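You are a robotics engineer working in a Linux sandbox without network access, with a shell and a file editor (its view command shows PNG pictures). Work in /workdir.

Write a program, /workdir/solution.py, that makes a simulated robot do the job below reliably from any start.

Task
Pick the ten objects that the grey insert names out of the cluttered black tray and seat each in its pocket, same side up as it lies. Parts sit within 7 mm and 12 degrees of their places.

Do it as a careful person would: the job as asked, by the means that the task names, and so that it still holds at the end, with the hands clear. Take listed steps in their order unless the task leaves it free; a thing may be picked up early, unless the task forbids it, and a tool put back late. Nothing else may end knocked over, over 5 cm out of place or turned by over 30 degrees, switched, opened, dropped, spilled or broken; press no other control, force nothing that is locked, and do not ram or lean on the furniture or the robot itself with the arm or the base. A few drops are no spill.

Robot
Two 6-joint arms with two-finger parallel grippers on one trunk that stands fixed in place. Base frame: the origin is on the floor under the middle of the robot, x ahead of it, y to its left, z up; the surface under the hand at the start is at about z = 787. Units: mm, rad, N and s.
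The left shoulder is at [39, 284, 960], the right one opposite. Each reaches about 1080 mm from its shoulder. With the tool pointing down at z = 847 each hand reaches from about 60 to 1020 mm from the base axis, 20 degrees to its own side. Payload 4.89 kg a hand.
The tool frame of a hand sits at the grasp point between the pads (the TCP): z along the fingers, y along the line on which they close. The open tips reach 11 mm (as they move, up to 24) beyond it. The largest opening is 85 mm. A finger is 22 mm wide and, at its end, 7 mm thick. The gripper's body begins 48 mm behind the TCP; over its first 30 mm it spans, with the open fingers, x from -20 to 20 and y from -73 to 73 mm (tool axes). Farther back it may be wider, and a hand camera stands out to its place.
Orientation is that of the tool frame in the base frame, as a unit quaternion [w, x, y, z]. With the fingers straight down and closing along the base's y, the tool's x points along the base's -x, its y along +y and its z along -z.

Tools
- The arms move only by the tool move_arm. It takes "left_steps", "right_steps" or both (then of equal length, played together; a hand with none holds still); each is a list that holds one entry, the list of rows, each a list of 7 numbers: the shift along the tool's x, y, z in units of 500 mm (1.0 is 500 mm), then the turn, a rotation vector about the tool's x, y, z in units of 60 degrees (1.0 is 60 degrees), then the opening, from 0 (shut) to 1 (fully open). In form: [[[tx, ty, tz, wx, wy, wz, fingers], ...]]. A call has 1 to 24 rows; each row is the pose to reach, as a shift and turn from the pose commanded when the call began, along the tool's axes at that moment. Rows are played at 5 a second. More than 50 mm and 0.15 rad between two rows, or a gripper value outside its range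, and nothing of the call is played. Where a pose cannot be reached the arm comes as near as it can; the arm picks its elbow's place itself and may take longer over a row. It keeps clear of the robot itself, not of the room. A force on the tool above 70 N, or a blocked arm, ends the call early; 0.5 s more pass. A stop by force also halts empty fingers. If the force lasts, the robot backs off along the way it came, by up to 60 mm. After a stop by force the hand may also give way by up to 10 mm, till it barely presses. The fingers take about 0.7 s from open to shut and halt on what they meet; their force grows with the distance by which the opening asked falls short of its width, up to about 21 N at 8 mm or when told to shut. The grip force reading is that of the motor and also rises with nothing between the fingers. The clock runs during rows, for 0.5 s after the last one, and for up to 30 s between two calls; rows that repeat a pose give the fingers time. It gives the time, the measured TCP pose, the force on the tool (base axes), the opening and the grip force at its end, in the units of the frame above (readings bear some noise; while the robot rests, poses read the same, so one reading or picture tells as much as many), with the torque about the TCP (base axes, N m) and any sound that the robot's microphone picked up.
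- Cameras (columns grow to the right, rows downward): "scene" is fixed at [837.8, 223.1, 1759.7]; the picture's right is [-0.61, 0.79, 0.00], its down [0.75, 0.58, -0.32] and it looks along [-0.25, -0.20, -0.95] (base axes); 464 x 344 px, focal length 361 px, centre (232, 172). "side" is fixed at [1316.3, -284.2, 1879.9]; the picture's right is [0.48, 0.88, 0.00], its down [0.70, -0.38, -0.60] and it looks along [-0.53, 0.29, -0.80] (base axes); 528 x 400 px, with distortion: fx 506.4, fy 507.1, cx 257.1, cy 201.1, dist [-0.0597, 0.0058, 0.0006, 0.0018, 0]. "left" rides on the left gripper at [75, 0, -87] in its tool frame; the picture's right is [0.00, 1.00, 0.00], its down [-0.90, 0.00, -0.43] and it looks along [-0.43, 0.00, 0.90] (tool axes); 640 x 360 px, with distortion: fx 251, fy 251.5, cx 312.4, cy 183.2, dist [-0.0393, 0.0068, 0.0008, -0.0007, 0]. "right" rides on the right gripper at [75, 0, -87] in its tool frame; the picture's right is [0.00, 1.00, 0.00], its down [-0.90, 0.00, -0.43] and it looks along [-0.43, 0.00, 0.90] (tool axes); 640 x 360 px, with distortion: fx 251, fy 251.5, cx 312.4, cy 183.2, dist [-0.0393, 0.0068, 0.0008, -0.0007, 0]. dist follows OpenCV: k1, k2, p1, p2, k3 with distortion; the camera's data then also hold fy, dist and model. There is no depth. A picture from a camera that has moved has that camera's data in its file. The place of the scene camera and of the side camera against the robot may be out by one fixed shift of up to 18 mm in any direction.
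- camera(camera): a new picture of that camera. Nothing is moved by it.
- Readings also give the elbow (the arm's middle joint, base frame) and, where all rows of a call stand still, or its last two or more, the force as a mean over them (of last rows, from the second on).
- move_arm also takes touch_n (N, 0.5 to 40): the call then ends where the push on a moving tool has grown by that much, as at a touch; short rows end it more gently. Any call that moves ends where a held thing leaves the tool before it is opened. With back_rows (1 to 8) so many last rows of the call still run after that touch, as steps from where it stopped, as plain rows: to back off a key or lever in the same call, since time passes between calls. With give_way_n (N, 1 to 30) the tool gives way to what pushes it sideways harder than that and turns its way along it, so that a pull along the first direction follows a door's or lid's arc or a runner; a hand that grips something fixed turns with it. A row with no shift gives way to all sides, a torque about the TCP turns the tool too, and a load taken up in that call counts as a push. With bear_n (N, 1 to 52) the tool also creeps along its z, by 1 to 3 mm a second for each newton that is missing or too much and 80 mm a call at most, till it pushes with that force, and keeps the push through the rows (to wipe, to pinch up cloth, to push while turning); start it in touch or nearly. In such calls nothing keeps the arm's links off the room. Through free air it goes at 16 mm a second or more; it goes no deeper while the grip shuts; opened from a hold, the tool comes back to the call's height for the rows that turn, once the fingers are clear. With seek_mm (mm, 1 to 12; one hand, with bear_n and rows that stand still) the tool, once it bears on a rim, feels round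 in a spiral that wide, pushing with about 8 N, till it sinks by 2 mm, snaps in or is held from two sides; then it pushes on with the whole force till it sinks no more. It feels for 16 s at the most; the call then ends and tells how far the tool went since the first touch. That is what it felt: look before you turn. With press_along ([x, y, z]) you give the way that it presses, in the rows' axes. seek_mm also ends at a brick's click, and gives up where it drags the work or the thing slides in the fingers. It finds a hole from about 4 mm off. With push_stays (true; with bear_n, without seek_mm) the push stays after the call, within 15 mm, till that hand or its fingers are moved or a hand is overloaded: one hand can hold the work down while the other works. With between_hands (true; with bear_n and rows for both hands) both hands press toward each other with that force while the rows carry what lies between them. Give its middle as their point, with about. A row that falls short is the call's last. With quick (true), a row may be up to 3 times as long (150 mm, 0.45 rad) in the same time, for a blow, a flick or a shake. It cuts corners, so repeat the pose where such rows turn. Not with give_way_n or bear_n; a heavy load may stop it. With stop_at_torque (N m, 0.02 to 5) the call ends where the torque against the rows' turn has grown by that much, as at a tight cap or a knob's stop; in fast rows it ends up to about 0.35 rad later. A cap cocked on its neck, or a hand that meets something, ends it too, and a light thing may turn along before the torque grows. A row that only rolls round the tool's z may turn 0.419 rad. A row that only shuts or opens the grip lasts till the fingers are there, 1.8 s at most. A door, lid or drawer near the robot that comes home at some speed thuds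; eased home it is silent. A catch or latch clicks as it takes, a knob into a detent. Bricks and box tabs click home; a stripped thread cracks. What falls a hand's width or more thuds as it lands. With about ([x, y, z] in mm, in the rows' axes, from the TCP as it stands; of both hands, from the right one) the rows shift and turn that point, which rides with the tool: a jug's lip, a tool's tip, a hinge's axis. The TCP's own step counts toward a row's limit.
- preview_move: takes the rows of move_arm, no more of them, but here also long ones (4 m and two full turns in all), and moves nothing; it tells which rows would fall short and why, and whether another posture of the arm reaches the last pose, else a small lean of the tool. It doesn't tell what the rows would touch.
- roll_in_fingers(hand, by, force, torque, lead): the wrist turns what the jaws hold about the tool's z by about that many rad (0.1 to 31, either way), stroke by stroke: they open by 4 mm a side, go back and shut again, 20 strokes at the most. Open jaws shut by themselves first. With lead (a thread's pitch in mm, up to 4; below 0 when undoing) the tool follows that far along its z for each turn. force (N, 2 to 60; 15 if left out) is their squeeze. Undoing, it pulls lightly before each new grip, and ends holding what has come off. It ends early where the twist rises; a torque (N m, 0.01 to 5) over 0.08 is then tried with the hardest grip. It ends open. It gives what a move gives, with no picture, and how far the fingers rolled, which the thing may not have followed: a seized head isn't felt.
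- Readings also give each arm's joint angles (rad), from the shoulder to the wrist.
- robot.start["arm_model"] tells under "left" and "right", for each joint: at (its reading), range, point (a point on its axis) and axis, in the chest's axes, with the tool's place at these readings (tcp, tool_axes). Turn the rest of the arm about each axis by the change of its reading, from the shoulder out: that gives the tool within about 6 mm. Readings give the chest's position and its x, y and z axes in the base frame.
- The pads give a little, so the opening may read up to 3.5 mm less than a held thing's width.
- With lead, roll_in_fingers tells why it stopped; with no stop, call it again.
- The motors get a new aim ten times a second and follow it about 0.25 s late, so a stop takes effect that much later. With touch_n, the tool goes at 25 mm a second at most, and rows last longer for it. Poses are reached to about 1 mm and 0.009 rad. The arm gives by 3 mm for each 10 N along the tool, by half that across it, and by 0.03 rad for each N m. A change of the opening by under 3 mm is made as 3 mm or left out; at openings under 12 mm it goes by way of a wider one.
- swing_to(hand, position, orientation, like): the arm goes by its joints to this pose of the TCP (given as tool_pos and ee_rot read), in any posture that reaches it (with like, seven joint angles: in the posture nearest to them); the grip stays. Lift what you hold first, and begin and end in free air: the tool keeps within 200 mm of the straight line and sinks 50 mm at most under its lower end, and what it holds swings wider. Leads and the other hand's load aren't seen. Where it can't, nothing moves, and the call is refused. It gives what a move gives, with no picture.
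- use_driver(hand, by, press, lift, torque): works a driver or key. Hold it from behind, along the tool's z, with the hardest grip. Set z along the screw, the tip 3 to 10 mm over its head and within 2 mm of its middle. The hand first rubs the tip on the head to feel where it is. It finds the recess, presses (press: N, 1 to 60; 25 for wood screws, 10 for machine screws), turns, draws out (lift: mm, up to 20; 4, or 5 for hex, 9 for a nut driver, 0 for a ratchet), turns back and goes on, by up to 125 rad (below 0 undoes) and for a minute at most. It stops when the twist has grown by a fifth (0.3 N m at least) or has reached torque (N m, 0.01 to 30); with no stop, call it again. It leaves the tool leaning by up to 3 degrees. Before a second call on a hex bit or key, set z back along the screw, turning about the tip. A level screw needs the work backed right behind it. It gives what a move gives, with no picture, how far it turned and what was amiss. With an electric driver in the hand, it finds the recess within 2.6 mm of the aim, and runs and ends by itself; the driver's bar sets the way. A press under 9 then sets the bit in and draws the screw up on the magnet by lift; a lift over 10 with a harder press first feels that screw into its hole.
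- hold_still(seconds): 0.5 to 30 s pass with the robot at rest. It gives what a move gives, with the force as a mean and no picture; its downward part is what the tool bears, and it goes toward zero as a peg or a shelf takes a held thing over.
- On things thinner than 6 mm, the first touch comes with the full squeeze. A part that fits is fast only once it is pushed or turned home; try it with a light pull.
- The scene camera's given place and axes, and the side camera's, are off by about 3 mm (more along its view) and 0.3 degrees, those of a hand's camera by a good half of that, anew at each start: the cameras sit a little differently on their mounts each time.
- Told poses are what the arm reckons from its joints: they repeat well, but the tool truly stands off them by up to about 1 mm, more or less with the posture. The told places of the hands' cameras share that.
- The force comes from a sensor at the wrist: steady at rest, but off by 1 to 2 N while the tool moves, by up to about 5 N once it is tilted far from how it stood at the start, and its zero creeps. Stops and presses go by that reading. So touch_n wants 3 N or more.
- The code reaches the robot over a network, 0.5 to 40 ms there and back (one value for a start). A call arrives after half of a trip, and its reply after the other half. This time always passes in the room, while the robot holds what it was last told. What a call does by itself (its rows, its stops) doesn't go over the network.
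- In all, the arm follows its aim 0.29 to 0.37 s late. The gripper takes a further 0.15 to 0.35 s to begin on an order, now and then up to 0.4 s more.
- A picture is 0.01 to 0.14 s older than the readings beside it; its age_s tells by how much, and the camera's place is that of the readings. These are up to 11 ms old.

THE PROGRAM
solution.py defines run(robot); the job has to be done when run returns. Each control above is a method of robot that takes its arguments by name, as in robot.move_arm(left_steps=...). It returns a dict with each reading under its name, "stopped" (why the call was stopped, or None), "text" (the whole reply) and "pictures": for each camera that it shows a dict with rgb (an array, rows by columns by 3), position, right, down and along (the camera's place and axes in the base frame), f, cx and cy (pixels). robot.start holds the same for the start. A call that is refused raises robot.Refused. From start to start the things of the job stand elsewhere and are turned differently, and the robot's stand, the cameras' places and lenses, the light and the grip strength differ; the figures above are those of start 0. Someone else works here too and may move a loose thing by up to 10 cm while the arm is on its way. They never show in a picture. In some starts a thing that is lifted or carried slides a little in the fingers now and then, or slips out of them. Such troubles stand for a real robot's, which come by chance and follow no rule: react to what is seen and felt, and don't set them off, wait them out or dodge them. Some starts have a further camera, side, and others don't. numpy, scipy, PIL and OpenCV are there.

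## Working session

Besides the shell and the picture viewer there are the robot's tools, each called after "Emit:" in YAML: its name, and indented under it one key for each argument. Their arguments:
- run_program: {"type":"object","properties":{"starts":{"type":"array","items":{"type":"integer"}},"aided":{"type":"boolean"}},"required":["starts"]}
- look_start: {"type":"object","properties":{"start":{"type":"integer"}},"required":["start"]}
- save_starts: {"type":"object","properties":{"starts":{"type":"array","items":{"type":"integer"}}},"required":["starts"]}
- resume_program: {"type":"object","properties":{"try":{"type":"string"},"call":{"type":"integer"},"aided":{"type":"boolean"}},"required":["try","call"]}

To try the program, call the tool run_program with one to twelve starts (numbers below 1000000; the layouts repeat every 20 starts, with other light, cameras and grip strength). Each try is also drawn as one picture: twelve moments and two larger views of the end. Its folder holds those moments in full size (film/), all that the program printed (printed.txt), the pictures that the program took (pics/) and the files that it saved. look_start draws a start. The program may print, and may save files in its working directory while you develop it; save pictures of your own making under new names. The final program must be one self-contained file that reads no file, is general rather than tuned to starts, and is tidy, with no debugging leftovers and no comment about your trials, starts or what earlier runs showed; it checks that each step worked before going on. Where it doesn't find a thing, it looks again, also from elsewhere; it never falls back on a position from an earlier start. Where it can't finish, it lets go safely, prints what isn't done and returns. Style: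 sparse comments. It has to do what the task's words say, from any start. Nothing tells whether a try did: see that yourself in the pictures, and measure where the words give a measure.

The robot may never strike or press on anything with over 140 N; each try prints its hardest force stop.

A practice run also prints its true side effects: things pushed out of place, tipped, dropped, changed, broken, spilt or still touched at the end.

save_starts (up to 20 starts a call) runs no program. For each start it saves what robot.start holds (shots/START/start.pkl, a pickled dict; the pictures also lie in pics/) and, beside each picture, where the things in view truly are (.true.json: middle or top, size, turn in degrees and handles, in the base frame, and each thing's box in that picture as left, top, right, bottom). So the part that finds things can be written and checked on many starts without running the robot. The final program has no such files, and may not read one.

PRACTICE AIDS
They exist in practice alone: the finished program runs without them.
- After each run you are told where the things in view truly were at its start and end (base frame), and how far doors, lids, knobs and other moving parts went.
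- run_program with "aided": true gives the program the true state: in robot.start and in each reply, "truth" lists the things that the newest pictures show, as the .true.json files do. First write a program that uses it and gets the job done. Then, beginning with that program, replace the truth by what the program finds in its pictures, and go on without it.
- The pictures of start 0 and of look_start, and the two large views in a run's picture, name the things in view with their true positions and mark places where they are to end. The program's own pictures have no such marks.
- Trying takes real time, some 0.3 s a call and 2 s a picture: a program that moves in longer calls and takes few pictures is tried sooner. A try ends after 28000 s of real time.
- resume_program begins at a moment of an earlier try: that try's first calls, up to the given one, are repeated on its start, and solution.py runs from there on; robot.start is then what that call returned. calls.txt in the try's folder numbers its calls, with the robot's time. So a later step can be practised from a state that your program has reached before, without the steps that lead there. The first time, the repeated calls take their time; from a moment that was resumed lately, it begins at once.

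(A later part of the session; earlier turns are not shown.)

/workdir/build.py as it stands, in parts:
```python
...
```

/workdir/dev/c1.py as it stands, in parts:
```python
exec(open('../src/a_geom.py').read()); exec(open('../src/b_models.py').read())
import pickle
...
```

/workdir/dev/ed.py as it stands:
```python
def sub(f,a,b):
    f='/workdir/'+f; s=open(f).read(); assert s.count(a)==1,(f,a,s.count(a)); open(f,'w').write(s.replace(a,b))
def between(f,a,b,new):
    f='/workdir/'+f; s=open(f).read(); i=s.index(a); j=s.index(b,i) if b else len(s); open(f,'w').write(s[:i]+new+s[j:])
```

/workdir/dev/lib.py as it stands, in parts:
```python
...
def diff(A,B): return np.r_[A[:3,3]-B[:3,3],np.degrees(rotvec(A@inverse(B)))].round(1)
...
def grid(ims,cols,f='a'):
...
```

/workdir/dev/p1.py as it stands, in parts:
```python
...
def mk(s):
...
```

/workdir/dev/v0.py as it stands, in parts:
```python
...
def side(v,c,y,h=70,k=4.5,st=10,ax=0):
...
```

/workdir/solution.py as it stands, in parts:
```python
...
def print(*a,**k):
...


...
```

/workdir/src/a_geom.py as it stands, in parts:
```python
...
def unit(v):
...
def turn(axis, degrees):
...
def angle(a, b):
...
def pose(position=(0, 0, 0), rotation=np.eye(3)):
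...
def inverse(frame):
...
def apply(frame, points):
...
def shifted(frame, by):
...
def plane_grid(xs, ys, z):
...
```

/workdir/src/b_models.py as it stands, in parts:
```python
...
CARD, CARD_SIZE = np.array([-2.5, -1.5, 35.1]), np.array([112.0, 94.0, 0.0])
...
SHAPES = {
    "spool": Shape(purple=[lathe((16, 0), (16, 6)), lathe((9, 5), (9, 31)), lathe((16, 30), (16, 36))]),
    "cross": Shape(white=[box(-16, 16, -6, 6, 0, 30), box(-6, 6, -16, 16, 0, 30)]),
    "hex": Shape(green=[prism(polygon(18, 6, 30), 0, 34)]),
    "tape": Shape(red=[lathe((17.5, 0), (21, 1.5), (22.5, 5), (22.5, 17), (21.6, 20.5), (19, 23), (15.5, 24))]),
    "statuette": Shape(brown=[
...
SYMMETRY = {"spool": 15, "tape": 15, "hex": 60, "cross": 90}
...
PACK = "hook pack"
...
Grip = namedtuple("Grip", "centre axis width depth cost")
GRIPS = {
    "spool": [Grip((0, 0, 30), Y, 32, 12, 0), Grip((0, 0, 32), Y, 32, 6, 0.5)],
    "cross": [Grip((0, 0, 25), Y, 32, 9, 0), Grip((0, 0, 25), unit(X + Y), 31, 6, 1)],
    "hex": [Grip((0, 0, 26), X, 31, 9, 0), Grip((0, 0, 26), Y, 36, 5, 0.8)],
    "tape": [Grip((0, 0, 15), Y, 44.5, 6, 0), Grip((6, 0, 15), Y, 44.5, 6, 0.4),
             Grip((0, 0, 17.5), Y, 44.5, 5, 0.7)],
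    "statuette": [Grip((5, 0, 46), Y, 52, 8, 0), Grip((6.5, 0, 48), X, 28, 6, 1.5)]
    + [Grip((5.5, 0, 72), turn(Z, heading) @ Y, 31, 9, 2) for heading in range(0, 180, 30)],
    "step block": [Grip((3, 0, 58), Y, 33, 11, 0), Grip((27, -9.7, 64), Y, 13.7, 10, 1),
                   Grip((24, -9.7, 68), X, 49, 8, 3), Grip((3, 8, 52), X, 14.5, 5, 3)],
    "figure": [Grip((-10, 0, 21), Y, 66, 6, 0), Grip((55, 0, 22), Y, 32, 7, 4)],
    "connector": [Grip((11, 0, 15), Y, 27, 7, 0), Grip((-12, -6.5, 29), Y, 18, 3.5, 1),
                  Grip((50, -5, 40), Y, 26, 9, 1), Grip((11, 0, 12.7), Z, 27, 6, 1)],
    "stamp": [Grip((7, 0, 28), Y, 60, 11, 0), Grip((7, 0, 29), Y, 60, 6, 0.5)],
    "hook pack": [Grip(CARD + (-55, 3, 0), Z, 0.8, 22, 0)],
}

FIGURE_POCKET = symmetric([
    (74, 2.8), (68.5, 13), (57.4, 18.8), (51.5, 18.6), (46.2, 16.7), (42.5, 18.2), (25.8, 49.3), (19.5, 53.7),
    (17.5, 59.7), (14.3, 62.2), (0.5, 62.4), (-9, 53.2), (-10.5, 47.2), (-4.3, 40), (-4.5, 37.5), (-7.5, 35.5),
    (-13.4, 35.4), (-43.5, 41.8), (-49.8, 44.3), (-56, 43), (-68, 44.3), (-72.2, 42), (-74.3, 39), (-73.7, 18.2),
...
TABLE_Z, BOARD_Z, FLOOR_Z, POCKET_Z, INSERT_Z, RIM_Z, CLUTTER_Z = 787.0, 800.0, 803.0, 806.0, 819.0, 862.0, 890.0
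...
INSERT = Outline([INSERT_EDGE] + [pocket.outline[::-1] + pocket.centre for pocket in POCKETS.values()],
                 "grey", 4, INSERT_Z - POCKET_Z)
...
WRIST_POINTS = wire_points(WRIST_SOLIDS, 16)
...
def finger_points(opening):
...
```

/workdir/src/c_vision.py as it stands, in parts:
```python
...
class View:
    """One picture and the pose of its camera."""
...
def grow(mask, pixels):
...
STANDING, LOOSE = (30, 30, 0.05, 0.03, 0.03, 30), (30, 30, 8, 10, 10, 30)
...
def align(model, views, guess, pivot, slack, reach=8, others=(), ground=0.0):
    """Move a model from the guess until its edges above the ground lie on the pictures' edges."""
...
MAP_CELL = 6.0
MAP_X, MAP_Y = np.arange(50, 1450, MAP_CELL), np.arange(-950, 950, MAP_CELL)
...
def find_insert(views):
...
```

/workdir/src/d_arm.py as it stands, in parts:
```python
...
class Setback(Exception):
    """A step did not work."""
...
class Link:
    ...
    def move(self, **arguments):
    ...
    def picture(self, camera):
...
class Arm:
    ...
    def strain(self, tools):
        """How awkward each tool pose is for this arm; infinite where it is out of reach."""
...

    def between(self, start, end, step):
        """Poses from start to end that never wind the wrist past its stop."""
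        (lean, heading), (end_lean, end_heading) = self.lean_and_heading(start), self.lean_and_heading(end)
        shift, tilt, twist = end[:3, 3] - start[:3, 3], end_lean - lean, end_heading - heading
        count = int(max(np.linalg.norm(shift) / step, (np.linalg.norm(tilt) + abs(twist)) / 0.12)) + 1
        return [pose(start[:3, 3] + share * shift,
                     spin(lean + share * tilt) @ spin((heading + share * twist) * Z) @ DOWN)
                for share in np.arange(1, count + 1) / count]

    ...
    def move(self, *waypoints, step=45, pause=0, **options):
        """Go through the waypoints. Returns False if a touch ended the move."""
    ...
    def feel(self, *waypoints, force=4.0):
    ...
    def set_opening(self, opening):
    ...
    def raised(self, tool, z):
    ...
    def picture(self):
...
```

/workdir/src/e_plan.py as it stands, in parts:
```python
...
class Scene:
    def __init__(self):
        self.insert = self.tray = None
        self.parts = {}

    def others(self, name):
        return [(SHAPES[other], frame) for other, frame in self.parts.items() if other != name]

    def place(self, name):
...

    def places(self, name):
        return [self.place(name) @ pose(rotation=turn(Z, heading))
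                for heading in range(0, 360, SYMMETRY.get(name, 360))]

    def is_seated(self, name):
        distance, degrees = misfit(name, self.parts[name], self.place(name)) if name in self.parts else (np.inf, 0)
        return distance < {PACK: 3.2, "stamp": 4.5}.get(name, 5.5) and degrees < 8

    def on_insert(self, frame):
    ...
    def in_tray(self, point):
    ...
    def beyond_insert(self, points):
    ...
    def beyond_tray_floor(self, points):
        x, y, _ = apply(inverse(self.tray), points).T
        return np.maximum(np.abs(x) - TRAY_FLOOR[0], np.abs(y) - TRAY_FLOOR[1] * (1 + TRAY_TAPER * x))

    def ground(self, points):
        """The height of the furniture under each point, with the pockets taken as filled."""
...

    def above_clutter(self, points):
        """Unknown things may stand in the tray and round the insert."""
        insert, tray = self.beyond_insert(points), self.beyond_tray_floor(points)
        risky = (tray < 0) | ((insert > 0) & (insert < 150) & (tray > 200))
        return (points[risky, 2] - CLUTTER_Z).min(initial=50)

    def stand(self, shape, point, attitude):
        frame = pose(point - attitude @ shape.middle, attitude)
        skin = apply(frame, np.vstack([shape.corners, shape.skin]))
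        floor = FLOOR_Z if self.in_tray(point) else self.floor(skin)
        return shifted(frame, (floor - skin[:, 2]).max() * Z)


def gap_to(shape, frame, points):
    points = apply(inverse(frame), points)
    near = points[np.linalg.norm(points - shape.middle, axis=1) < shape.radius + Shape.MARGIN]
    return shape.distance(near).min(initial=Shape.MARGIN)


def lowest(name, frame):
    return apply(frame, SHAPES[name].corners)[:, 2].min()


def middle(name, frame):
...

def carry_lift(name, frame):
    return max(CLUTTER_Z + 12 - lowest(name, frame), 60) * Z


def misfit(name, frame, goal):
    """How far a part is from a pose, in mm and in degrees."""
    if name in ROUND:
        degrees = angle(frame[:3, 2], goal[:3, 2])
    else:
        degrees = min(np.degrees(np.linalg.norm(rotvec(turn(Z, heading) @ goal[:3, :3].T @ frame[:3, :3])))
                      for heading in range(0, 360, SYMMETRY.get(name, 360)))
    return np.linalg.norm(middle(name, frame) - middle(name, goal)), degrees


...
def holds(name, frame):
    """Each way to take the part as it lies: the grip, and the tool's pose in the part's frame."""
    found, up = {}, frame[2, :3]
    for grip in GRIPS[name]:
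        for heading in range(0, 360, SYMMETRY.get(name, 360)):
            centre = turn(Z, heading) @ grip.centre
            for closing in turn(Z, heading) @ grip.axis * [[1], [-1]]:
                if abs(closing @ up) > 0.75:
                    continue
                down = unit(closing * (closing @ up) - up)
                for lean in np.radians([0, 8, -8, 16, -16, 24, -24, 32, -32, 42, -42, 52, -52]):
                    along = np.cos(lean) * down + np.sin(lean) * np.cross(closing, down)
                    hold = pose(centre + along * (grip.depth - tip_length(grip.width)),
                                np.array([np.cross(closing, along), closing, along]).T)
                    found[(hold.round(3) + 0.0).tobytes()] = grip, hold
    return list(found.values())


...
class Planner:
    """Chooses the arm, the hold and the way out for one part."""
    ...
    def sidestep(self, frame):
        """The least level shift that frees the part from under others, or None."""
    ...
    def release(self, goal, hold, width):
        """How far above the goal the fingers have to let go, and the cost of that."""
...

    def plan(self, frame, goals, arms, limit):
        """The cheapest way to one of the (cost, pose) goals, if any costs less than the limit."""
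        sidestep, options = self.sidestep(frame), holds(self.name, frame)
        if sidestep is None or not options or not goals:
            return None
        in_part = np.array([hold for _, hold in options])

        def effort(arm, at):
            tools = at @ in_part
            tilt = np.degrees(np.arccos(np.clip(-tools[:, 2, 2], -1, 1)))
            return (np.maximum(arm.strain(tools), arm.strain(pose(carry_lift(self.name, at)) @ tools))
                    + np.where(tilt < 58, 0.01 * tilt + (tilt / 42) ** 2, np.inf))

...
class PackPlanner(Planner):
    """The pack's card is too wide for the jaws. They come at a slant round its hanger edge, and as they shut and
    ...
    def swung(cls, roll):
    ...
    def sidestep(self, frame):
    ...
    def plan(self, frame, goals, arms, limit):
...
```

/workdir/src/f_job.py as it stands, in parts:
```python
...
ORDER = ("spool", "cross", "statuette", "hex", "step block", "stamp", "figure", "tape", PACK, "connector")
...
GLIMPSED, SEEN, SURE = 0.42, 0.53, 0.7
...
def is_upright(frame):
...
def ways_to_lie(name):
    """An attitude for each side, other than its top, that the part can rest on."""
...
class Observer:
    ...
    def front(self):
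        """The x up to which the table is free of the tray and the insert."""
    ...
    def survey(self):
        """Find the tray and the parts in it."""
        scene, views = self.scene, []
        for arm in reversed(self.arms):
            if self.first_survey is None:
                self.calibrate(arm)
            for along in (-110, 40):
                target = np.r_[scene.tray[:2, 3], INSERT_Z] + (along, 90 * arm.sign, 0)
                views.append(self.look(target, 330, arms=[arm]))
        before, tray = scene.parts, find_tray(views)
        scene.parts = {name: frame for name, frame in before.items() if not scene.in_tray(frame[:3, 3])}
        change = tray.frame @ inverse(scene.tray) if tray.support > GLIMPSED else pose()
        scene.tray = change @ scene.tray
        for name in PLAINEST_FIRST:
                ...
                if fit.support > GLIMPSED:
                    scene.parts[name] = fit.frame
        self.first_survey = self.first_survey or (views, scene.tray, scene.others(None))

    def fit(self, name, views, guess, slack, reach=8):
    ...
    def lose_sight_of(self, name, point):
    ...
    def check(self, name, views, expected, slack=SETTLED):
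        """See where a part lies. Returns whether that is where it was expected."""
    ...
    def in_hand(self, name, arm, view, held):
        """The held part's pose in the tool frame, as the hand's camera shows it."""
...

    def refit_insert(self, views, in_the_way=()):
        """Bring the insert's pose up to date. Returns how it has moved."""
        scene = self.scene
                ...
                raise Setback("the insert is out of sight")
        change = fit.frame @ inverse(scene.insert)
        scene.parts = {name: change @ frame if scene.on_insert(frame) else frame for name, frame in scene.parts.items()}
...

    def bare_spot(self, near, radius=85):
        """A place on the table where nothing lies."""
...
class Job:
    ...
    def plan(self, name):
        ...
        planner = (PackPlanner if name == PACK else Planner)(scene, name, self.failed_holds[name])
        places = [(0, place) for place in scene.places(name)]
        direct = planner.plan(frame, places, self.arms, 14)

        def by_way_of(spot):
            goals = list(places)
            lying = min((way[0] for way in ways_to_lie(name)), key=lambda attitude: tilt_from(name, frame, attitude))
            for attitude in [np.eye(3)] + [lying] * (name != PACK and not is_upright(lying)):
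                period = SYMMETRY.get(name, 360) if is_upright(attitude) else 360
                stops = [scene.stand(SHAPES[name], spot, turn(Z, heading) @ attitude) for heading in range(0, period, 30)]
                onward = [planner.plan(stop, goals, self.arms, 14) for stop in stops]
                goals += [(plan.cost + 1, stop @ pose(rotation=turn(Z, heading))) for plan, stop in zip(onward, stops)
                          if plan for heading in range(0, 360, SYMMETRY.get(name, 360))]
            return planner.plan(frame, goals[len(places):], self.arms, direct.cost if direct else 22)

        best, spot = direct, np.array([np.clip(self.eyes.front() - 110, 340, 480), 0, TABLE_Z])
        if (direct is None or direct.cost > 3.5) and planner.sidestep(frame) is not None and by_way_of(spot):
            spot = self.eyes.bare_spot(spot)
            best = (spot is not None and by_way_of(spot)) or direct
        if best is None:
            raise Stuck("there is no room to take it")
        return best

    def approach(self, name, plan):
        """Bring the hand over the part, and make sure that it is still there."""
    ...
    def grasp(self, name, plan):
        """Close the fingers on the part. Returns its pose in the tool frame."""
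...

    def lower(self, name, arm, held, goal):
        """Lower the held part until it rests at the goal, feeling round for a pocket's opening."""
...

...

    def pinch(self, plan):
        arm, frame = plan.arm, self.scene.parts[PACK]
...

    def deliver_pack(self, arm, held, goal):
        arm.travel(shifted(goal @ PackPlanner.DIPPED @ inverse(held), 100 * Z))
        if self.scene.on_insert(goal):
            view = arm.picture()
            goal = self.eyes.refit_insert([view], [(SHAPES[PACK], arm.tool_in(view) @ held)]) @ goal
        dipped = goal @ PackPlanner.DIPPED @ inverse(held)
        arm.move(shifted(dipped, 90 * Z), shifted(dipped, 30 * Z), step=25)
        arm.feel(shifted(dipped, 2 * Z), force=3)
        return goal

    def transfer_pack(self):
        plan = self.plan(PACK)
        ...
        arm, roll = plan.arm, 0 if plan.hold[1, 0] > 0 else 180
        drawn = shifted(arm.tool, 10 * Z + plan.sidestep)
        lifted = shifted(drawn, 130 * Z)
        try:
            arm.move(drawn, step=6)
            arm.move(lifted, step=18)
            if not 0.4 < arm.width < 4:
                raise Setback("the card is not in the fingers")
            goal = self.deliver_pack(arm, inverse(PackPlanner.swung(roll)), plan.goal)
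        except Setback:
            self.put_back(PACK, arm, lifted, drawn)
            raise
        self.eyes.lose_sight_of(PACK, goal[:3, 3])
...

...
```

```bash
cd /workdir/dev && python - <<'E'
from ed import *
between('src/f_job.py','        def by_way_of(spot):','        if best is None:','''        def by_way_of(spot):
            goals, best = list(places), None
            for attitude in sorted(ways_to_lie(name), key=lambda way: round(angle(way[2], Z) / 30)):
                period = SYMMETRY.get(name, 360) if is_upright(attitude) else 360
                stops = [scene.stand(SHAPES[name], spot, turn(Z, heading) @ attitude)
                         for heading in range(0, period, 30)]
                onward = [planner.plan(stop, goals, self.arms, 20) for stop in stops]
                stops = [(plan.cost + 1, same) for plan, stop in zip(onward, stops) if plan
                         for same in equivalents(name, stop)]
                limit = min([30] + [plan.cost for plan in (direct, best) if plan])
                goals, best = goals + stops, planner.plan(frame, stops, self.arms, limit) or best
                if is_upright(frame) or name == PACK or (best and best.cost < 9):
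                    break
            return best

        best, spot = direct, np.array([np.clip(self.eyes.front() - 110, 340, 480), 0, TABLE_Z])
        if (direct is None or direct.cost > 3.5) and planner.sidestep(frame) is not None and by_way_of(spot):
            spot = self.eyes.bare_spot(spot)
            best = (spot is not None and by_way_of(spot)) or direct
''')
sub('src/f_job.py','scene.places(name)]','equivalents(name, scene.place(name))]')
between('src/e_plan.py','    def places(self, name):','    def is_seated','')
sub('src/e_plan.py','''def lowest(name, frame):''','''def equivalents(name, frame):
    return [frame @ pose(rotation=turn(Z, heading)) for heading in range(0, 360, SYMMETRY.get(name, 360))]


def lowest(name, frame):''')
sub('src/b_models.py','Grip((11, 0, 12.7), Z, 27, 6, 1)],','Grip((11, 0, 12.7), Z, 27, 6, 1),\n                  Grip((52.5, -5, 38), X, 31.5, 6, 2)],')
E
(timeout 570 python p2.py d > o1.txt 2>&1 & timeout 570 python p2.py r > o2.txt 2>&1; wait; cat o1.txt o2.txt)
```

```text
121 spool [ 55 -46  18] [ 0. -0.  1.]  [0.8 l g0 16>16] 3s
123 spool [ 30 -83   5] [ 0. -0.  1.]  [0.1 l g0 0>0] 0s
124 spool [92  5 18] [ 0. -0.  1.]  [1.1 l g0 16>16] 0s
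130 spool [108  29  18] [ 0. -0.  1.]  [0.0 l g0 0>0] 0s
131 spool [  17 -111    3] [-0.4  0.9  0. ]  STUCK 3s
139 spool [ -96 -263    2] [0. 0. 1.]  [0.1 l g0 0>0] 0s
120 cross [-123 -226   32] [-0. -0.  1.]  [0.3 l g0 8>8] 0s
121 cross [ 46 -81   2] [ 0. -0.  1.]  [1.5 l g0 16>16] 0s
131 cross [132  -4  15] [ 0. -0.  1.]  [0.9 l g0 16>16] 0s
120 statue [ 223 -115   12] [-0.9 -0.  -0.4]  STUCK 2s
123 statue [227 -82  13] [-0.9 -0.  -0.4]  [13.8 l g2 24>42 up97] [5.2 r g0 52>45] 5s
130 statue [  71 -238   28] [-0. -0.  1.]  [0.8 l g0 16>16] 0s
131 statue [161 -73  23] [-0.9 -0.3 -0.1]  [9.5 l g0 19>1 up97] [5.0 l g0 52>45] 5s
139 statue [  65 -269   10] [ 0.   1.  -0.2]  [11.2 r g5 0>0 up104] [7.4 l g1 52>52] 5s
123 hex [ 16 -88   3] [ 1. -0.  0.]  [8.6 r g1 0>0 up90] [5.1 r g1 52>38] 2s
124 hex [ -62 -219    0] [1. 0. 0.]  STUCK 1s
129 hex [ 14 -96   4] [0. 0. 1.]  [0.3 l g0 0>0] 0s
130 hex [-125 -327    0] [ 1. -0.  0.]  STUCK 1s
131 hex [ -91 -268    0] [1. 0. 0.]  [7.6 l g1 32>58] 1s
120 step b [-182 -330   16] [ 0.5  0.6 -0.7]  STUCK 3s
121 step b [-110 -312    1] [0. 1. 0.]  [15.5 r g3 8>8 up90] [8.8 l g3 32>58 up0] [0.0 l g0 0>0] 8s
123 step b [-124  -39   16] [-0.1 -0.9  0.4]  [6.3 l g2 32>36] 3s
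124 step b [-125 -474   23] [0.  0.7 0.7]  [5.9 r g2 16>28 up0] [0.0 l g0 0>0] 0s
131 step b [-134 -247    6] [ 0.2 -1.  -0.2]  [12.3 r g2 14>4 up90] [7.6 l g2 42>48] 10s
139 step b [-145 -456   35] [-0.   1.   0.1]  [8.4 r g3 32>54 up0] [0.1 l g0 0>0] 0s
120 stamp [-109 -488    2] [ 0. -0.  1.]  [1.3 l g1 8>8] 0s
121 stamp [ 17 -95  27] [0.7 0.  0.7]  [2.3 l g0 42>2] 0s
123 stamp [  33 -107   20] [-0.1 -0.8 -0.5]  STUCK 1s
129 stamp [ -83 -427   32] [-0.1  0.2  1. ]  [1.2 l g0 21>21] 0s
131 stamp [-123 -461   16] [ 0.4 -0.   0.9]  [1.4 l g1 24>1] 0s
120 figure [ -72 -269   25] [-0.2 -0.2 -0.9]  STUCK 1s
121 tape [ -48 -392   -4] [ 0. -0.  1.]  [1.1 l g0 8>8] 0s
123 tape [-167 -252   -4] [-0. -0.  1.]  [0.2 l g0 0>0] 0s
130 tape [ 8 -5  9] [-0.8 -0.5 -0.3]  [6.2 l g0 8>31 up67] [3.5 l g0 42>25] 11s
139 tape [ -95 -227    3] [-0.   0.4  0.9]  [0.9 l g0 20>1] 0s
121 hook p [ -18 -191   50] [0.1 0.7 0.7]  STUCK 0s
130 hook p [  -9 -224   13] [-0.4  0.   0.9]  [0.7 r g0 37>60] 0s
131 hook p [ -69 -431    7] [0.  0.1 1. ]  STUCK 0s
120 connec [ -32 -495   12] [-0.2 -1.   0. ]  [9.4 r g3 8>7 up85] [6.3 l g4 42>43] 6s
121 connec [-177   18   25] [ 0. -0.  1.]  [0.2 l g0 0>0] 0s
124 connec [-350 -164  -16] [-0.  -1.   0.1]  [6.1 l g4 42>43] 3s
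129 connec [-113 -486    9] [ 0. -0.  1.]  [1.5 l g0 8>8] 0s
130 connec [-249 -454   24] [ 0.6  0.3 -0.7]  [10.3 r g0 16>49 up90] [5.7 l g2 52>38] 7s
131 connec [-273 -129  -15] [ 0.  1. -0.]  [10.2 l g3 1>0 up90] [8.1 r g4 32>58 up0] [0.2 l g0 0>0] 5s
139 connec [-313 -114  -15] [-0.  -1.   0.1]  [8.4 r g3 5>5 up85] [6.2 l g4 42>43] 3s
spool [-0.4  0.9  0. ] 2:8.0g0 2:7.9g0 2:7.9g0 2:8.4g0 1:5.9g1 1:6.4g1 1:6.0g1 1:6.6g1
cross [-0.7  0.7  0. ] 2:7.6g1 2:7.5g1 2:8.3g1 2:7.9g1 2:7.4g1 2:7.5g1 1:6.2g1 1:5.8g1
cross [0. 1. 0.] 2:6.2g0 2:6.3g0 2:6.4g0 2:7.8g0 1:4.7g0 1:5.0g0 2:6.3g0 2:6.7g0
statuette [-1.   0.  -0.1] 2:6.3g0 2:6.7g0 2:6.8g0 2:6.4g0 1:4.7g0 2:6.5g0 2:8.5g0 1:5.0g0
statuette [ 0.9  0.  -0.3] X X X X X X X X
statuette [ 0.  -1.  -0.2] 3:12.9g5 3:13.6g5 3:13.8g5 3:13.2g5 3:12.9g5 3:13.5g5 2:10.6g1 2:10.2g1
statuette [-0.   1.  -0.2] 3:13.1g5 3:13.4g5 3:14.0g5 3:13.3g5 2:9.6g1 2:9.9g1 3:13.9g5 3:13.3g5
hex [1. 0. 0.] 1:7.0g1 2:7.5g1 2:7.6g1 2:7.8g1 1:5.9g1 1:5.2g1 1:6.0g1 2:7.6g1
step block [-0.  1.  0.] 2:9.7g3 3:13.1g3 2:10.3g3 1:8.4g3 1:8.5g3 2:9.1g3 2:12.9g3 1:8.1g3
step block [-0. -1.  0.] 1:8.1g2 1:7.9g2 1:9.0g2 2:11.9g2 2:11.7g2 1:7.7g2 1:8.5g2 1:8.1g2
step block [-0.4 -0.9  0. ] X X X X X X X X
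step block [ 0.7  0.  -0.7] 3:21.3g1 3:21.1g1 3:20.8g1 3:21.2g1 3:21.3g1 3:21.1g1 3:20.7g1 3:20.9g1
step block [ 0.  -0.4 -0.9] 2:18.1g2 2:17.7g2 2:18.9g2 2:18.0g2 2:21.4g2 2:16.6g2 2:17.2g2 2:16.9g2
step block [-1.  0.  0.] 3:6.5g0 2:6.1g0 1:6.1g0 2:6.0g0 2:5.2g0 2:6.8g0 1:6.2g0 2:5.5g0
stamp [-0.  1.  0.] X X X X X X X X
stamp [-0. -1.  0.] X X X X X X X X
stamp [-1.  0.  0.] 2:6.6g0 2:8.2g1 2:6.7g0 2:8.1g1 1:4.8g0 2:6.6g0 2:6.6g0 1:5.0g0
stamp [ 1. -0.  0.] 2:6.4g1 2:8.9g1 3:7.9g0 2:8.0g1 2:5.7g0 2:6.0g0 2:7.3g0 3:7.1g0
figure [ 0.3 -1.   0. ] X X X X X X X X
figure [0.3 1.  0. ] X X X X X X X X
figure [1. 0. 0.] 1:9.4g0 2:10.5g0 2:13.4g1 2:9.7g0 1:7.0g0 1:8.1g0 2:9.7g0 2:10.5g1
tape [-0.8 -0.6  0. ] 2:5.4g0 2:5.5g0 2:5.7g0 2:5.5g0 2:8.8g1 2:5.3g0 2:5.3g0 2:8.0g0
```

```bash
cd /workdir/dev && python - <<'E'
from ed import *
between('src/b_models.py','GRIPS = {','FIGURE_POCKET','''GRIPS = {
    "spool": [Grip((0, 0, 30), Y, 32, 12, 0), Grip((0, 0, 32), Y, 32, 6, 0.5), Grip((6, 0, 18), Z, 36, 5, 1)],
    "cross": [Grip((0, 0, 25), Y, 32, 9, 0), Grip((0, 0, 25), unit(X + Y), 31, 6, 1), Grip((6, 0, 15), Z, 30, 5, 1)],
    "hex": [Grip((0, 0, 26), X, 31, 9, 0), Grip((0, 0, 26), Y, 36, 5, 0.8), Grip((6, 0, 17), Z, 34, 5, 1)],
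    "tape": [Grip((0, 0, 15), Y, 44.5, 6, 0), Grip((6, 0, 15), Y, 44.5, 6, 0.4), Grip((0, 0, 17.5), Y, 44.5, 5, 0.7),
             Grip((8, 0, 12), Z, 24, 7, 1)],
    "statuette": [Grip((5, 0, 46), Y, 52, 8, 0), Grip((6.5, 0, 48), X, 28, 6, 1.5),
                  *(Grip((5.5, 0, 72), turn(Z, heading) @ Y, 31, 9, 2) for heading in range(0, 180, 30))],
    "step block": [Grip((3, 0, 58), Y, 33, 11, 0), Grip((27, -9.7, 64), Y, 13.7, 10, 1), Grip((0, 0, 10), Y, 33, 8, 2),
                   Grip((24, -9.7, 68), X, 49, 8, 3), Grip((3, 8, 52), X, 14.5, 5, 3)],
    "figure": [Grip((-10, 0, 21), Y, 66, 6, 0), Grip((55, 0, 22), Y, 32, 7, 4),
               *(Grip((-3, 10 * side, 21), Z, 41, 8, 4) for side in (1, -1))],
    "connector": [Grip((11, 0, 15), Y, 27, 7, 0), Grip((-12, -6.5, 29), Y, 18, 3.5, 1), Grip((50, -5, 40), Y, 26, 9, 1),
                  Grip((11, 0, 12.7), Z, 27, 6, 1), Grip((52.5, -5, 38), X, 31.5, 6, 2)],
    "stamp": [Grip((7, 0, 28), Y, 60, 11, 0), Grip((7, 0, 29), Y, 60, 6, 0.5), Grip((7, 0, 12), Y, 60, 6, 1),
              *(Grip((-2, 19 * side, 17.5), Z, 35, 8, 2) for side in (1, -1))],
    "hook pack": [Grip(CARD + (-55, 3, 0), Z, 0.8, 22, 0)],
}

''')
sub('src/e_plan.py','[0, 8, -8, 16, -16, 24, -24, 32, -32, 42, -42, 52, -52]','[0, 8, -8, 16, -16, 24, -24, 32, -32, 42, -42, 50, -50, 56, -56]')

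# ---- charts and the carry
sub('src/e_plan.py','''        self.parts = {}

''','''        self.parts = {}
        self.cleared = np.zeros((len(MAP_X), len(MAP_Y)), np.uint8)

''')
between('src/e_plan.py','    def above_clutter(','    def stand(','''    def is_cluttered(self, points):
        """Unknown things may stand in the tray and round the insert."""
        insert, tray = self.beyond_insert(points), self.beyond_tray_floor(points)
        return (tray < 0) | ((insert > 25) & (insert < 150) & (tray > 270))

    def above_clutter(self, points):
        return (points[self.is_cluttered(points), 2] - CLUTTER_Z).min(initial=50)

    def relief(self, without):
        """Charts of the height to stay above, and of how bad a place it is for a part to fall on."""
        cells = plane_grid(MAP_X, MAP_Y, 0)
        cluttered, height = self.is_cluttered(cells), self.ground(cells)
        hazard = np.where(cluttered, np.where(grow(self.cleared, 6), 0.4, 3), 0.2 + (height > INSERT_Z))
        height[cluttered | (self.beyond_tray_floor(cells) < 25)] = CLUTTER_Z
        for shape, frame in self.others(without):
            skin = apply(frame, shape.skin)
            np.maximum.at(height, map_cells(skin), skin[:, 2])
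            hazard[map_cells(skin)] = 1.5
        return ndimage.maximum_filter(height, 5), hazard

''')
sub('src/e_plan.py','''        x, y, _ = apply(inverse(self.tray), points).T
''','''        x, y, _ = np.moveaxis(apply(inverse(self.tray), points), -1, 0)
''')
sub('src/e_plan.py','''def gap_to(''','''def map_cells(points):
    return tuple(np.clip(np.rint((points[..., k] - axis[0]) / MAP_CELL), 0, len(axis) - 1).astype(int)
                 for k, axis in enumerate((MAP_X, MAP_Y)))


def safest_way(hazard, start, end):
    """The corners of the way of three legs that gathers the least hazard."""
    low, high = np.sort([start[:2], end[:2]], 0)
    lattice = plane_grid(np.arange(high[0], low[0] - 150, -30), np.linspace(low[1], high[1], 10), 0)
    corners = np.vstack([start[:2], end[:2], lattice.reshape(-1, 3)[:, :2]])
    legs = corners[None] - corners[:, None]
    passed = corners[:, None] + np.linspace(0.025, 0.975, 20)[:, None, None, None] * legs
    costs = hazard[map_cells(passed)].mean(0) * np.linalg.norm(legs, axis=2)
    first, second = np.unravel_index((costs[0][:, None] + costs + costs[1]).argmin(), costs.shape)
    return corners[[0, first, second, 1]]


def gap_to(''')
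sub('src/e_plan.py','''    def plan(self, frame, goals, arms, limit):
        """The cheapest''','''    def carry(self, arm, held, end):
        """Tool poses that bring the held part over a tool pose, low and over even ground as far as may be."""
        start, (height, hazard) = arm.tool, self.scene.relief(self.name)
        hazard = ndimage.gaussian_filter(hazard, 2 + 0.3 * self.shape.radius / MAP_CELL)
        corners = safest_way(hazard, middle(self.name, start @ held), middle(self.name, end @ held))
        run = np.r_[0, np.linalg.norm(np.diff(corners, axis=0), axis=1).cumsum()]
        body = np.vstack([apply(held, self.shape.skin), finger_points(round(arm.width)), WRIST_POINTS])
        tools = [start] + arm.between(start, end, np.inf, int(run[-1] / 40) + 1)
        for index, gone in enumerate(np.linspace(0, run[-1], len(tools))):
            over = [np.interp(gone, run, column) for column in corners.T] + [INSERT_Z]
            tool = shifted(tools[index], over - middle(self.name, tools[index] @ held))
            points = apply(tool, body)
            tools[index] = shifted(tool, ((height[map_cells(points)] - points[:, 2]).max() + 14) * Z)
        tools[-1] = arm.raised(tools[-1], end[2, 3] + 48)
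        levels = ndimage.maximum_filter1d([tool[2, 3] for tool in tools], 3)
        return [arm.raised(tool, level) for tool, level in zip(tools, levels)]

    def plan(self, frame, goals, arms, limit):
        """The cheapest''')
sub('src/d_arm.py','def between(self, start, end, step):','def between(self, start, end, step, least=1):')
sub('src/d_arm.py','''        count = int(max(np.linalg.norm(shift) / step, (np.linalg.norm(tilt) + abs(twist)) / 0.12)) + 1
''','''        count = np.ceil(max(np.linalg.norm(shift) / step, (np.linalg.norm(tilt) + abs(twist)) / 0.12, least))
''')
E
cat > p3.py <<'E'
from p1 import *
ims=[]
for s in map(int,sys.argv[1:]):
    job=mk(s); sc=job.scene; h,z=sc.relief(None); K=3
    im=cv2.cvtColor(cv2.resize(((h-760)*1.6).astype(np.uint8),None,fx=K,fy=K,interpolation=0),8)
    for i,n in enumerate(ORDER):
      for k in range(3):
        F=sc.parts[n]; p=job.plan(n); a=p.arm; sc.cleared[map_cells(apply(F,SHAPES[n].skin))]=1
        hold=p.hold; tool=shifted(F@hold,p.sidestep+carry_lift(n,F)); end=p.goal@hold
        if n==PACK: hold=PackPlanner.swung(0 if p.hold[1,0]>0 else 180); end=p.goal@PackPlanner.DIPPED@hold
        q=Rotation.from_matrix(tool[:3,:3]).as_quat(); job.link.readings={a.side+'_tool_pos':tool[:3,3],a.side+'_ee_rot':np.roll(q,1),a.side+'_gripper_width':p.grip.width}
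        t=time.time(); W=Planner(sc,n).carry(a,inverse(hold),end); t=time.time()-t
        P=np.array([middle(n,w@inverse(hold)) for w in W]); col=tuple(int(c) for c in cv2.cvtColor(np.uint8([[[i*18,255,255]]]),cv2.COLOR_HSV2BGR)[0,0])
        cv2.polylines(im,[(np.c_[P[:,1]-MAP_Y[0],P[:,0]-MAP_X[0]]/6*K).astype(np.int32)],False,col,1,cv2.LINE_AA)
        print(n[:6],a.side[0],f'{p.cost:.1f} {t:.2f}s strain {a.strain(np.array(W)).max():.1f}',*[int(lowest(n,w@inverse(hold))) for w in W])
        sc.parts[n]=p.goal
        if sc.on_insert(p.goal): break
    c=(sc.insert[:2,3]-(MAP_X[0],MAP_Y[0]))/6*K; ims.append(im[int(c[0])-280:int(c[0])+150,int(c[1])-330:int(c[1])+170])
grid(ims,2)
E
python p3.py 3 5
```

```text
spool l 0.0 0.05s strain 0.0 904 903 903 903 903 800 875 875 875 858 832 832 832 832 832 832 832 832 853 853
cross l 0.1 0.04s strain 0.1 904 903 904 903 801 875 875 875 852 833 833 833 833 833 833 833 853 853
statue l 0.3 0.02s strain 0.0 904 904 904 903 903 875
hex l 0.4 0.02s strain 0.0 904 903 903 903 859 832 833 833 853 853
step b r 0.1 0.02s strain 0.1 904 903 903 903 903 897 875 875 875 875 875 875 875 832 832 832 853 853
stamp r 1.8 0.02s strain 0.1 904 903 904 903 903 901 875 875 875 875 875 875 875 832 832 832 833 833 833 853 853
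figure r 0.3 0.02s strain 0.0 904 904 904 904 904 904 904 904 903 865
tape l 1.1 0.02s strain 0.0 904 903 903 903 903 903 903 903 903 893 856 856 855
hook p r 0.9 0.03s strain 0.1 904 904 904 904 904 904 904 904 904 904 902 889 855 856 844 853 854
connec r 3.1 0.02s strain 0.4 904 904 904 904 904 904 904 904 904 904 904 904 904 876 853 853 893 903 903 903 879
spool l 1.9 0.03s strain 0.5 904 903 903 903 903 800 875 875 875 861 832 832 832 832 832 832 832 832 854 854
cross l 1.8 0.03s strain 0.0 904 904 903 875 801 856 856 856 856 833 833 833 833 833 833 833 854 854
statue l 3.5 0.02s strain 0.4 904 904 904 904 903 875
hex l 1.0 0.02s strain 0.0 904 904 903 903 875 832 833 833 853 853
step b l 0.7 0.02s strain 0.4 904 904 904 904 903 903 875 875 875 875 875 875 876 833 833 833 853 853
stamp l 3.2 0.02s strain 0.3 904 904 904 904 903 903 876 876 876 876 876 876 876 832 833 833 833 833 833 853 853
figure l 0.3 0.02s strain 0.0 904 904 904 904 904 904 904 904 902 865
tape l 1.8 0.02s strain 0.1 904 903 903 903 903 903 903 903 903 893 856 856 855
hook p l 1.1 0.02s strain 0.3 904 904 904 904 904 904 904 904 904 904 902 889 855 856 844 853 854
connec r 6.7 0.05s strain 0.0 904 904 904 904 904 904 904 904 904 901 801 835 835
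connec l 0.4 0.03s strain 0.0 801 801 801 801 801 801 801 801 830 853 867 892 903 903 903 878
```

View /workdir/view/a.png

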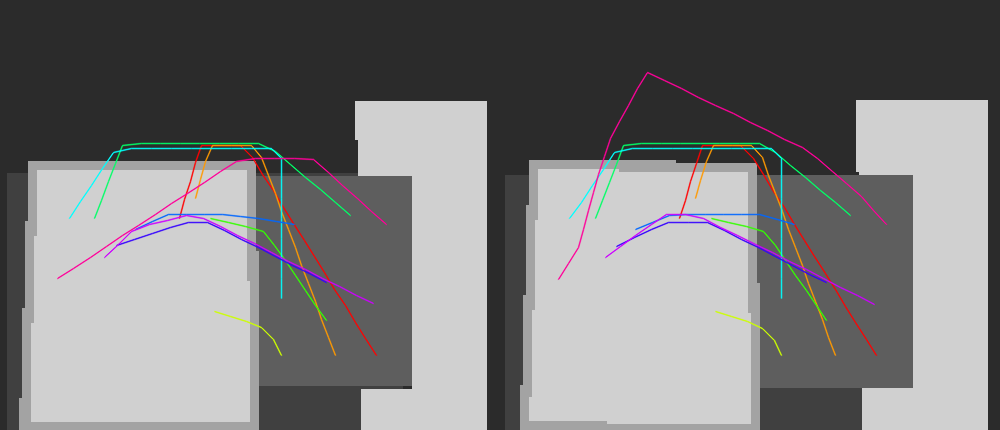

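```bash
cd /workdir/dev && python - <<'E'
from ed import *
between('src/e_plan.py','    def relief(','    def stand(','''    def relief(self, name):
        """Charts of the height that a carried part has to stay above, and of how bad a fall would be there."""
        cells, size = plane_grid(MAP_X, MAP_Y, 0), SHAPES[name].radius / MAP_CELL
        cluttered, ground = self.is_cluttered(cells), self.ground(cells)
        hazard = 0.3 + 0.5 * (ground > INSERT_Z) + 2.5 * (cluttered & (grow(self.cleared, 6) == 0))
        height = np.where(cluttered | (self.beyond_tray_floor(cells) < 25), CLUTTER_Z, ground)
        for shape, frame in self.others(name):
            skin = apply(frame, shape.skin)
            np.maximum.at(height, map_cells(skin), skin[:, 2])
            hazard[map_cells(skin)] = 1.2
        hazard += 0.006 * (ndimage.maximum_filter(height, round(2 * size + 5)) - ground)
        return ndimage.maximum_filter(height, 5), ndimage.gaussian_filter(hazard, 2 + 0.3 * size)

''')
sub('src/e_plan.py','''        hazard = ndimage.gaussian_filter(hazard, 2 + 0.3 * self.shape.radius / MAP_CELL)
''','')
sub('src/e_plan.py','(insert < 150)','(insert < 260)')
sub('src/e_plan.py','''        levels = ndimage.maximum_filter1d([tool[2, 3] for tool in tools], 3)
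''','''        levels = ndimage.grey_closing(ndimage.maximum_filter1d([tool[2, 3] for tool in tools], 3), 3)
''')
sub('src/f_job.py','''                    scene.parts[name] = fit.frame
        self.first_survey''','''                    scene.parts[name] = fit.frame
                    scene.cleared[map_cells(apply(fit.frame, SHAPES[name].skin))] = 1
        self.first_survey''')
sub('dev/p3.py',"h,z=sc.relief(None); K=3","h,z=sc.relief('spool'); K=3\n    for n,F in sc.parts.items(): sc.cleared[map_cells(apply(F,SHAPES[n].skin))]=1")
E
python p3.py 3 0
```

```text
spool l 0.0 0.04s strain 0.0 904 903 903 903 903 886 832 832 832 832 832 832 853 853
cross l 0.1 0.03s strain 0.1 904 904 904 904 903 860 833 833 833 833 833 853 853
statue l 0.3 0.02s strain 0.0 904 904 904 904 903 903
hex l 0.4 0.02s strain 0.0 904 903 903 903 859 832 833 833 853 853
step b r 0.1 0.02s strain 0.1 904 903 903 903 903 903 903 903 903 903 853 853 853 853
stamp r 1.8 0.02s strain 0.0 904 903 904 904 904 904 904 904 904 904 904 904 876 853 853 853
figure r 0.3 0.02s strain 0.0 904 904 904 904 904 904 904 904 902 902
tape l 1.1 0.02s strain 0.0 904 903 903 903 903 903 903 903 903 893 856 856 856
hook p r 0.9 0.03s strain 0.1 904 904 904 904 904 904 904 904 904 904 902 889 855 856 852 853 854
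connec r 3.1 0.02s strain 0.4 904 904 904 904 904 904 904 904 904 904 904 904 900 895 895 895 895 895 895
spool l 0.3 0.03s strain 0.0 904 903 903 903 903 887 832 832 832 832 832 832 853 853
cross l 0.3 0.04s strain 0.0 904 904 904 904 903 853 833 833 833 833 833 853 853
statue l 0.6 0.02s strain 0.0 904 904 904 904 903 903
hex l 0.4 0.03s strain 0.0 904 903 903 903 859 832 833 833 853 853
step b l 0.1 0.02s strain 0.0 904 903 903 903 903 903 903 903 903 903 853 853 853 853
stamp l 2.3 0.02s strain 0.0 904 904 904 904 904 904 904 903 903 904 904 904 875 853 853 853
figure l 0.3 0.02s strain 0.0 904 904 904 904 904 904 904 904 903 903
tape l 0.9 0.02s strain 0.0 904 903 903 903 903 903 903 903 903 895 856 856 856
hook p l 1.1 0.02s strain 0.3 904 904 904 904 904 904 904 904 904 904 902 889 855 856 852 853 854
connec r 3.8 0.04s strain 0.3 904 904 904 904 904 904 904 904 904 903 873 873
connec l 0.4 0.04s strain 0.0 801 801 801 801 801 801 829 852 852 893 903 903 903 903
```

View /workdir/view/a.png

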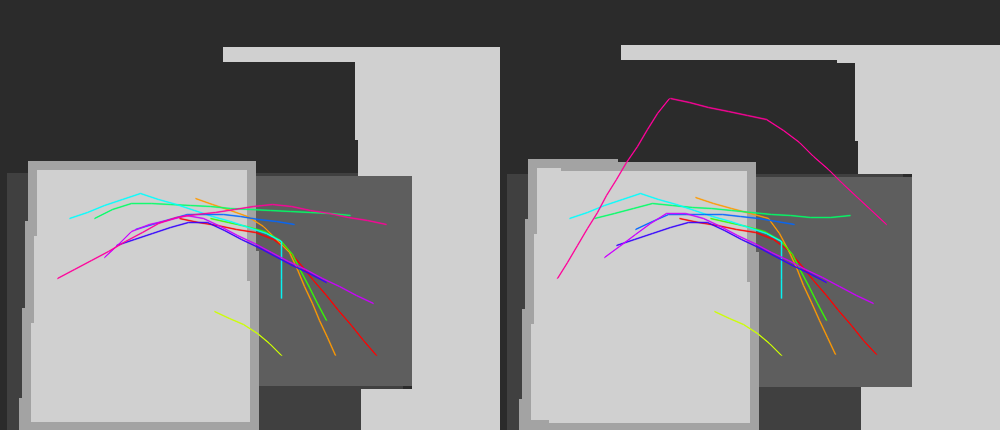

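```bash
cd /workdir/dev && python - <<'E'
from ed import *
sub('src/e_plan.py','''        """Unknown things may stand in the tray and round the insert."""
        insert, tray = self.beyond_insert(points), self.beyond_tray_floor(points)
        return (tray < 0) | ((insert > 25) & (insert < 260) & (tray > 270))
''','''        """Unknown things may stand in the tray and on the insert's other side."""
        away = (points - self.insert[:3, 3]) @ unit((self.insert - self.tray)[:3, 3] * (1, 1, 0))
        return (self.beyond_tray_floor(points) < 0) | ((self.beyond_insert(points) > 25) & (away > 90))
''')
sub('src/e_plan.py','''.max() + 14) * Z)
        tools[-1] = arm.raised(tools[-1], end[2, 3] + 48)
''','''.max() + clearance) * Z)
        tools[-1] = arm.raised(tools[-1], end[2, 3] + 34 + clearance)
''')
sub('src/e_plan.py','''        start, (height, hazard) = arm.tool, self.scene.relief(self.name)
''','''        height, hazard = self.scene.relief(self.name)
        start, clearance = arm.tool, 10 + 0.25 * self.shape.radius
''')
between('src/f_job.py','    def lower(self','    def pinch(','''    def hover(self, name, arm, held, goal):
        """Carry the part over its goal. Returns the view from there, and the goal as that shows it."""
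        scene = self.scene
        arm.move(*Planner(scene, name).carry(arm, held, goal @ inverse(held)), pause=2)
        if not self.is_held(name, arm):
            raise Setback("it slipped out of the fingers")
        view = arm.picture()
        if not scene.on_insert(goal):
            return view, goal
        if self.eyes.fit_insert([view], [(SHAPES[name], arm.tool @ held)]).support < SEEN:
            arm.move(shifted(arm.tool, 60 * Z), pause=2)
            view = arm.picture()
        return view, self.eyes.refit_insert([view], [(SHAPES[name], arm.tool @ held)]) @ goal

    def lower(self, name, arm, held, goal):
        """Lower the held part until it rests at the goal, feeling round for a pocket's opening."""
        pivot = pose(middle(name, held))
        tools = (goal @ inverse(held) @ pivot @ pose(rotation=turn(Y, lean)) @ inverse(pivot)
                 for lean in (0, 4, -4, 8, -8))
        tool = next((tool for tool in tools if arm.strain(shifted(tool, 20 * Z)) < np.inf), None)
        short = Planner(self.scene, name).release(goal, inverse(held), arm.width)[0]
        if tool is None or short > 15:
            raise Setback("it has turned too far in the fingers")
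        rim = self.scene.ground(middle(name, goal)) - lowest(name, goal)
        lined_up = shifted(tool, max(arm.tool[2, 3] - tool[2, 3] - 15, rim + 10) * Z)
        for nudge in [np.zeros(3)] + [side * 2.2 * axis for axis in (X, Y) for side in (1, -1)]:
            arm.feel(shifted(lined_up, nudge), shifted(tool, nudge + (short - 1.5) * Z))
            left = arm.tool[2, 3] - tool[2, 3]
            if left < max(rim - 8, short + 1.5, 5):
                return True
            lined_up = shifted(tool, (max(left, rim) + 4) * Z)
            arm.move(arm.raised(arm.tool, lined_up[2, 3]))
            if not self.is_held(name, arm):
                break
        return False

    def deliver(self, name, plan, held):
        arm, goal = plan.arm, plan.goal
        for _ in range(3):
            aimed, (view, goal) = goal, self.hover(name, arm, held, goal)
            held = self.eyes.in_hand(name, arm, view, held)
            if misfit(name, goal, aimed)[0] < 8 and self.lower(name, arm, held, goal):
                return goal
        raise Setback("it does not go in")

    @staticmethod
    def is_held(name, arm):
        return 0.4 < arm.width < 4 if name == PACK else arm.width > 3

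    @staticmethod
    def let_go(arm):
        arm.set_opening(arm.width + 10)
        arm.move(shifted(arm.tool, 25 * Z), arm.raised(shifted(arm.tool, 80 * Z), arm.TRAVEL_Z), step=25, pause=2)

    def put_back(self, name, arm, held, tool):
        """Return whatever the hand still holds to where it was taken."""
        arm.set_opening(0)
        if arm.width > 0.4:
            with suppress(Setback):
                arm.move(*Planner(self.scene, name).carry(arm, held, tool))
            with suppress(Setback):
                arm.feel(shifted(arm.tool, (tool[2, 3] - arm.tool[2, 3] - 4) * Z))
            self.let_go(arm)
        self.eyes.lose_sight_of(name, arm.tool[:3, 3])

    def transfer(self, name):
        plan = self.plan(name)
        self.approach(name, plan)
        arm, frame = plan.arm, self.scene.parts[name]
        held = self.grasp(name, plan)
        freed = shifted(arm.tool, plan.sidestep + 2 * Z)
        try:
            if plan.sidestep.any():
                arm.move(shifted(arm.tool, 2 * Z), freed, step=6)
            arm.move(shifted(freed, self.scene.lift(name, frame)), step=18)
            goal = self.deliver(name, plan, held)
        except Setback:
            self.put_back(name, arm, held, freed)
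            raise
        self.let_go(arm)
        self.failed_holds[name].clear()
        self.eyes.check(name, [arm.picture()], goal)

''')
between('src/f_job.py','    def deliver_pack(','    def transfer_pack(','''    def deliver_pack(self, arm, held, goal):
        dipped = self.hover(PACK, arm, held, goal @ PackPlanner.DIPPED)[1]
        tool = dipped @ inverse(held)
        arm.feel(arm.raised(tool, arm.tool[2, 3] - 10), shifted(tool, 2 * Z), force=3)
        if arm.tool[2, 3] - tool[2, 3] > 25:
            raise Setback("something is in its way")
        return dipped @ inverse(PackPlanner.DIPPED)

''')
sub('src/f_job.py','''        drawn = shifted(arm.tool, 10 * Z + plan.sidestep)
        lifted = shifted(drawn, 130 * Z)
        try:
            arm.move(drawn, step=6)
            arm.move(lifted, step=18)
            if not 0.4 < arm.width < 4:
                raise Setback("the card is not in the fingers")
            goal = self.deliver_pack(arm, inverse(PackPlanner.swung(roll)), plan.goal)
        except Setback:
            self.put_back(PACK, arm, lifted, drawn)
''','''        held, drawn = inverse(PackPlanner.swung(roll)), shifted(arm.tool, 10 * Z + plan.sidestep)
        try:
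            arm.move(drawn, step=6)
            arm.move(shifted(drawn, self.scene.lift(PACK, drawn @ held)), step=18)
            if not self.is_held(PACK, arm):
                raise Setback("the card is not in the fingers")
            goal = self.deliver_pack(arm, held, plan.goal)
        except Setback:
            self.put_back(PACK, arm, held, drawn)
''')
between('src/e_plan.py','def carry_lift(','def misfit(','')
sub('src/e_plan.py','''    def stand(self''','''    def lift(self, name, frame):
        """The rise that takes a part clear of what lies round it."""
        point = middle(name, frame)
        around = CLUTTER_Z + 12 if self.in_tray(point) else self.ground(point) + 30
        return max(around - lowest(name, frame), 30) * Z

    def stand(self''')
sub('src/e_plan.py','pose(carry_lift(self.name, at)) @ tools','pose(100 * Z) @ tools')
between('src/f_job.py','    def refit_insert(','        change = fit.frame @ inverse(scene.insert)','''    def fit_insert(self, views, in_the_way):
        scene = self.scene
        return align(INSERT, views, scene.insert, scene.insert, STANDING, 8, [*scene.others(None), *in_the_way])

    def refit_insert(self, views, in_the_way=()):
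        """Bring the insert's pose up to date. Returns how it has moved."""
        scene, fit = self.scene, self.fit_insert(views, in_the_way)
        if fit.support < SEEN:
            rough = find_insert([*views, View(self.link.picture("scene"))]).frame
            fit = max(fit, align(INSERT, views, rough, rough, STANDING, 24, in_the_way), key=lambda one: one.support)
            if fit.support < GLIMPSED:
                raise Setback("the insert is out of sight")
''')
E
cd .. && python build.py --calls 520 --clock 1500 && ls runs/015_start100 | head -20 && cat runs/015_start100/printed.txt | tail -5
```

```text
1926 lines
calls.txt
film
film.png
fits.pkl
log.txt
pics
printed.txt
snap_003.pkl
snap_006.pkl
snap_008.pkl
snap_010.pkl
snap_013.pkl
snap_015.pkl
snap_017.pkl
snap_019.pkl
snap_024.pkl
snap_029.pkl
snap_031.pkl
snap_036.pkl
snap_041.pkl
All ten parts are seated.
real 364s calls 172
```

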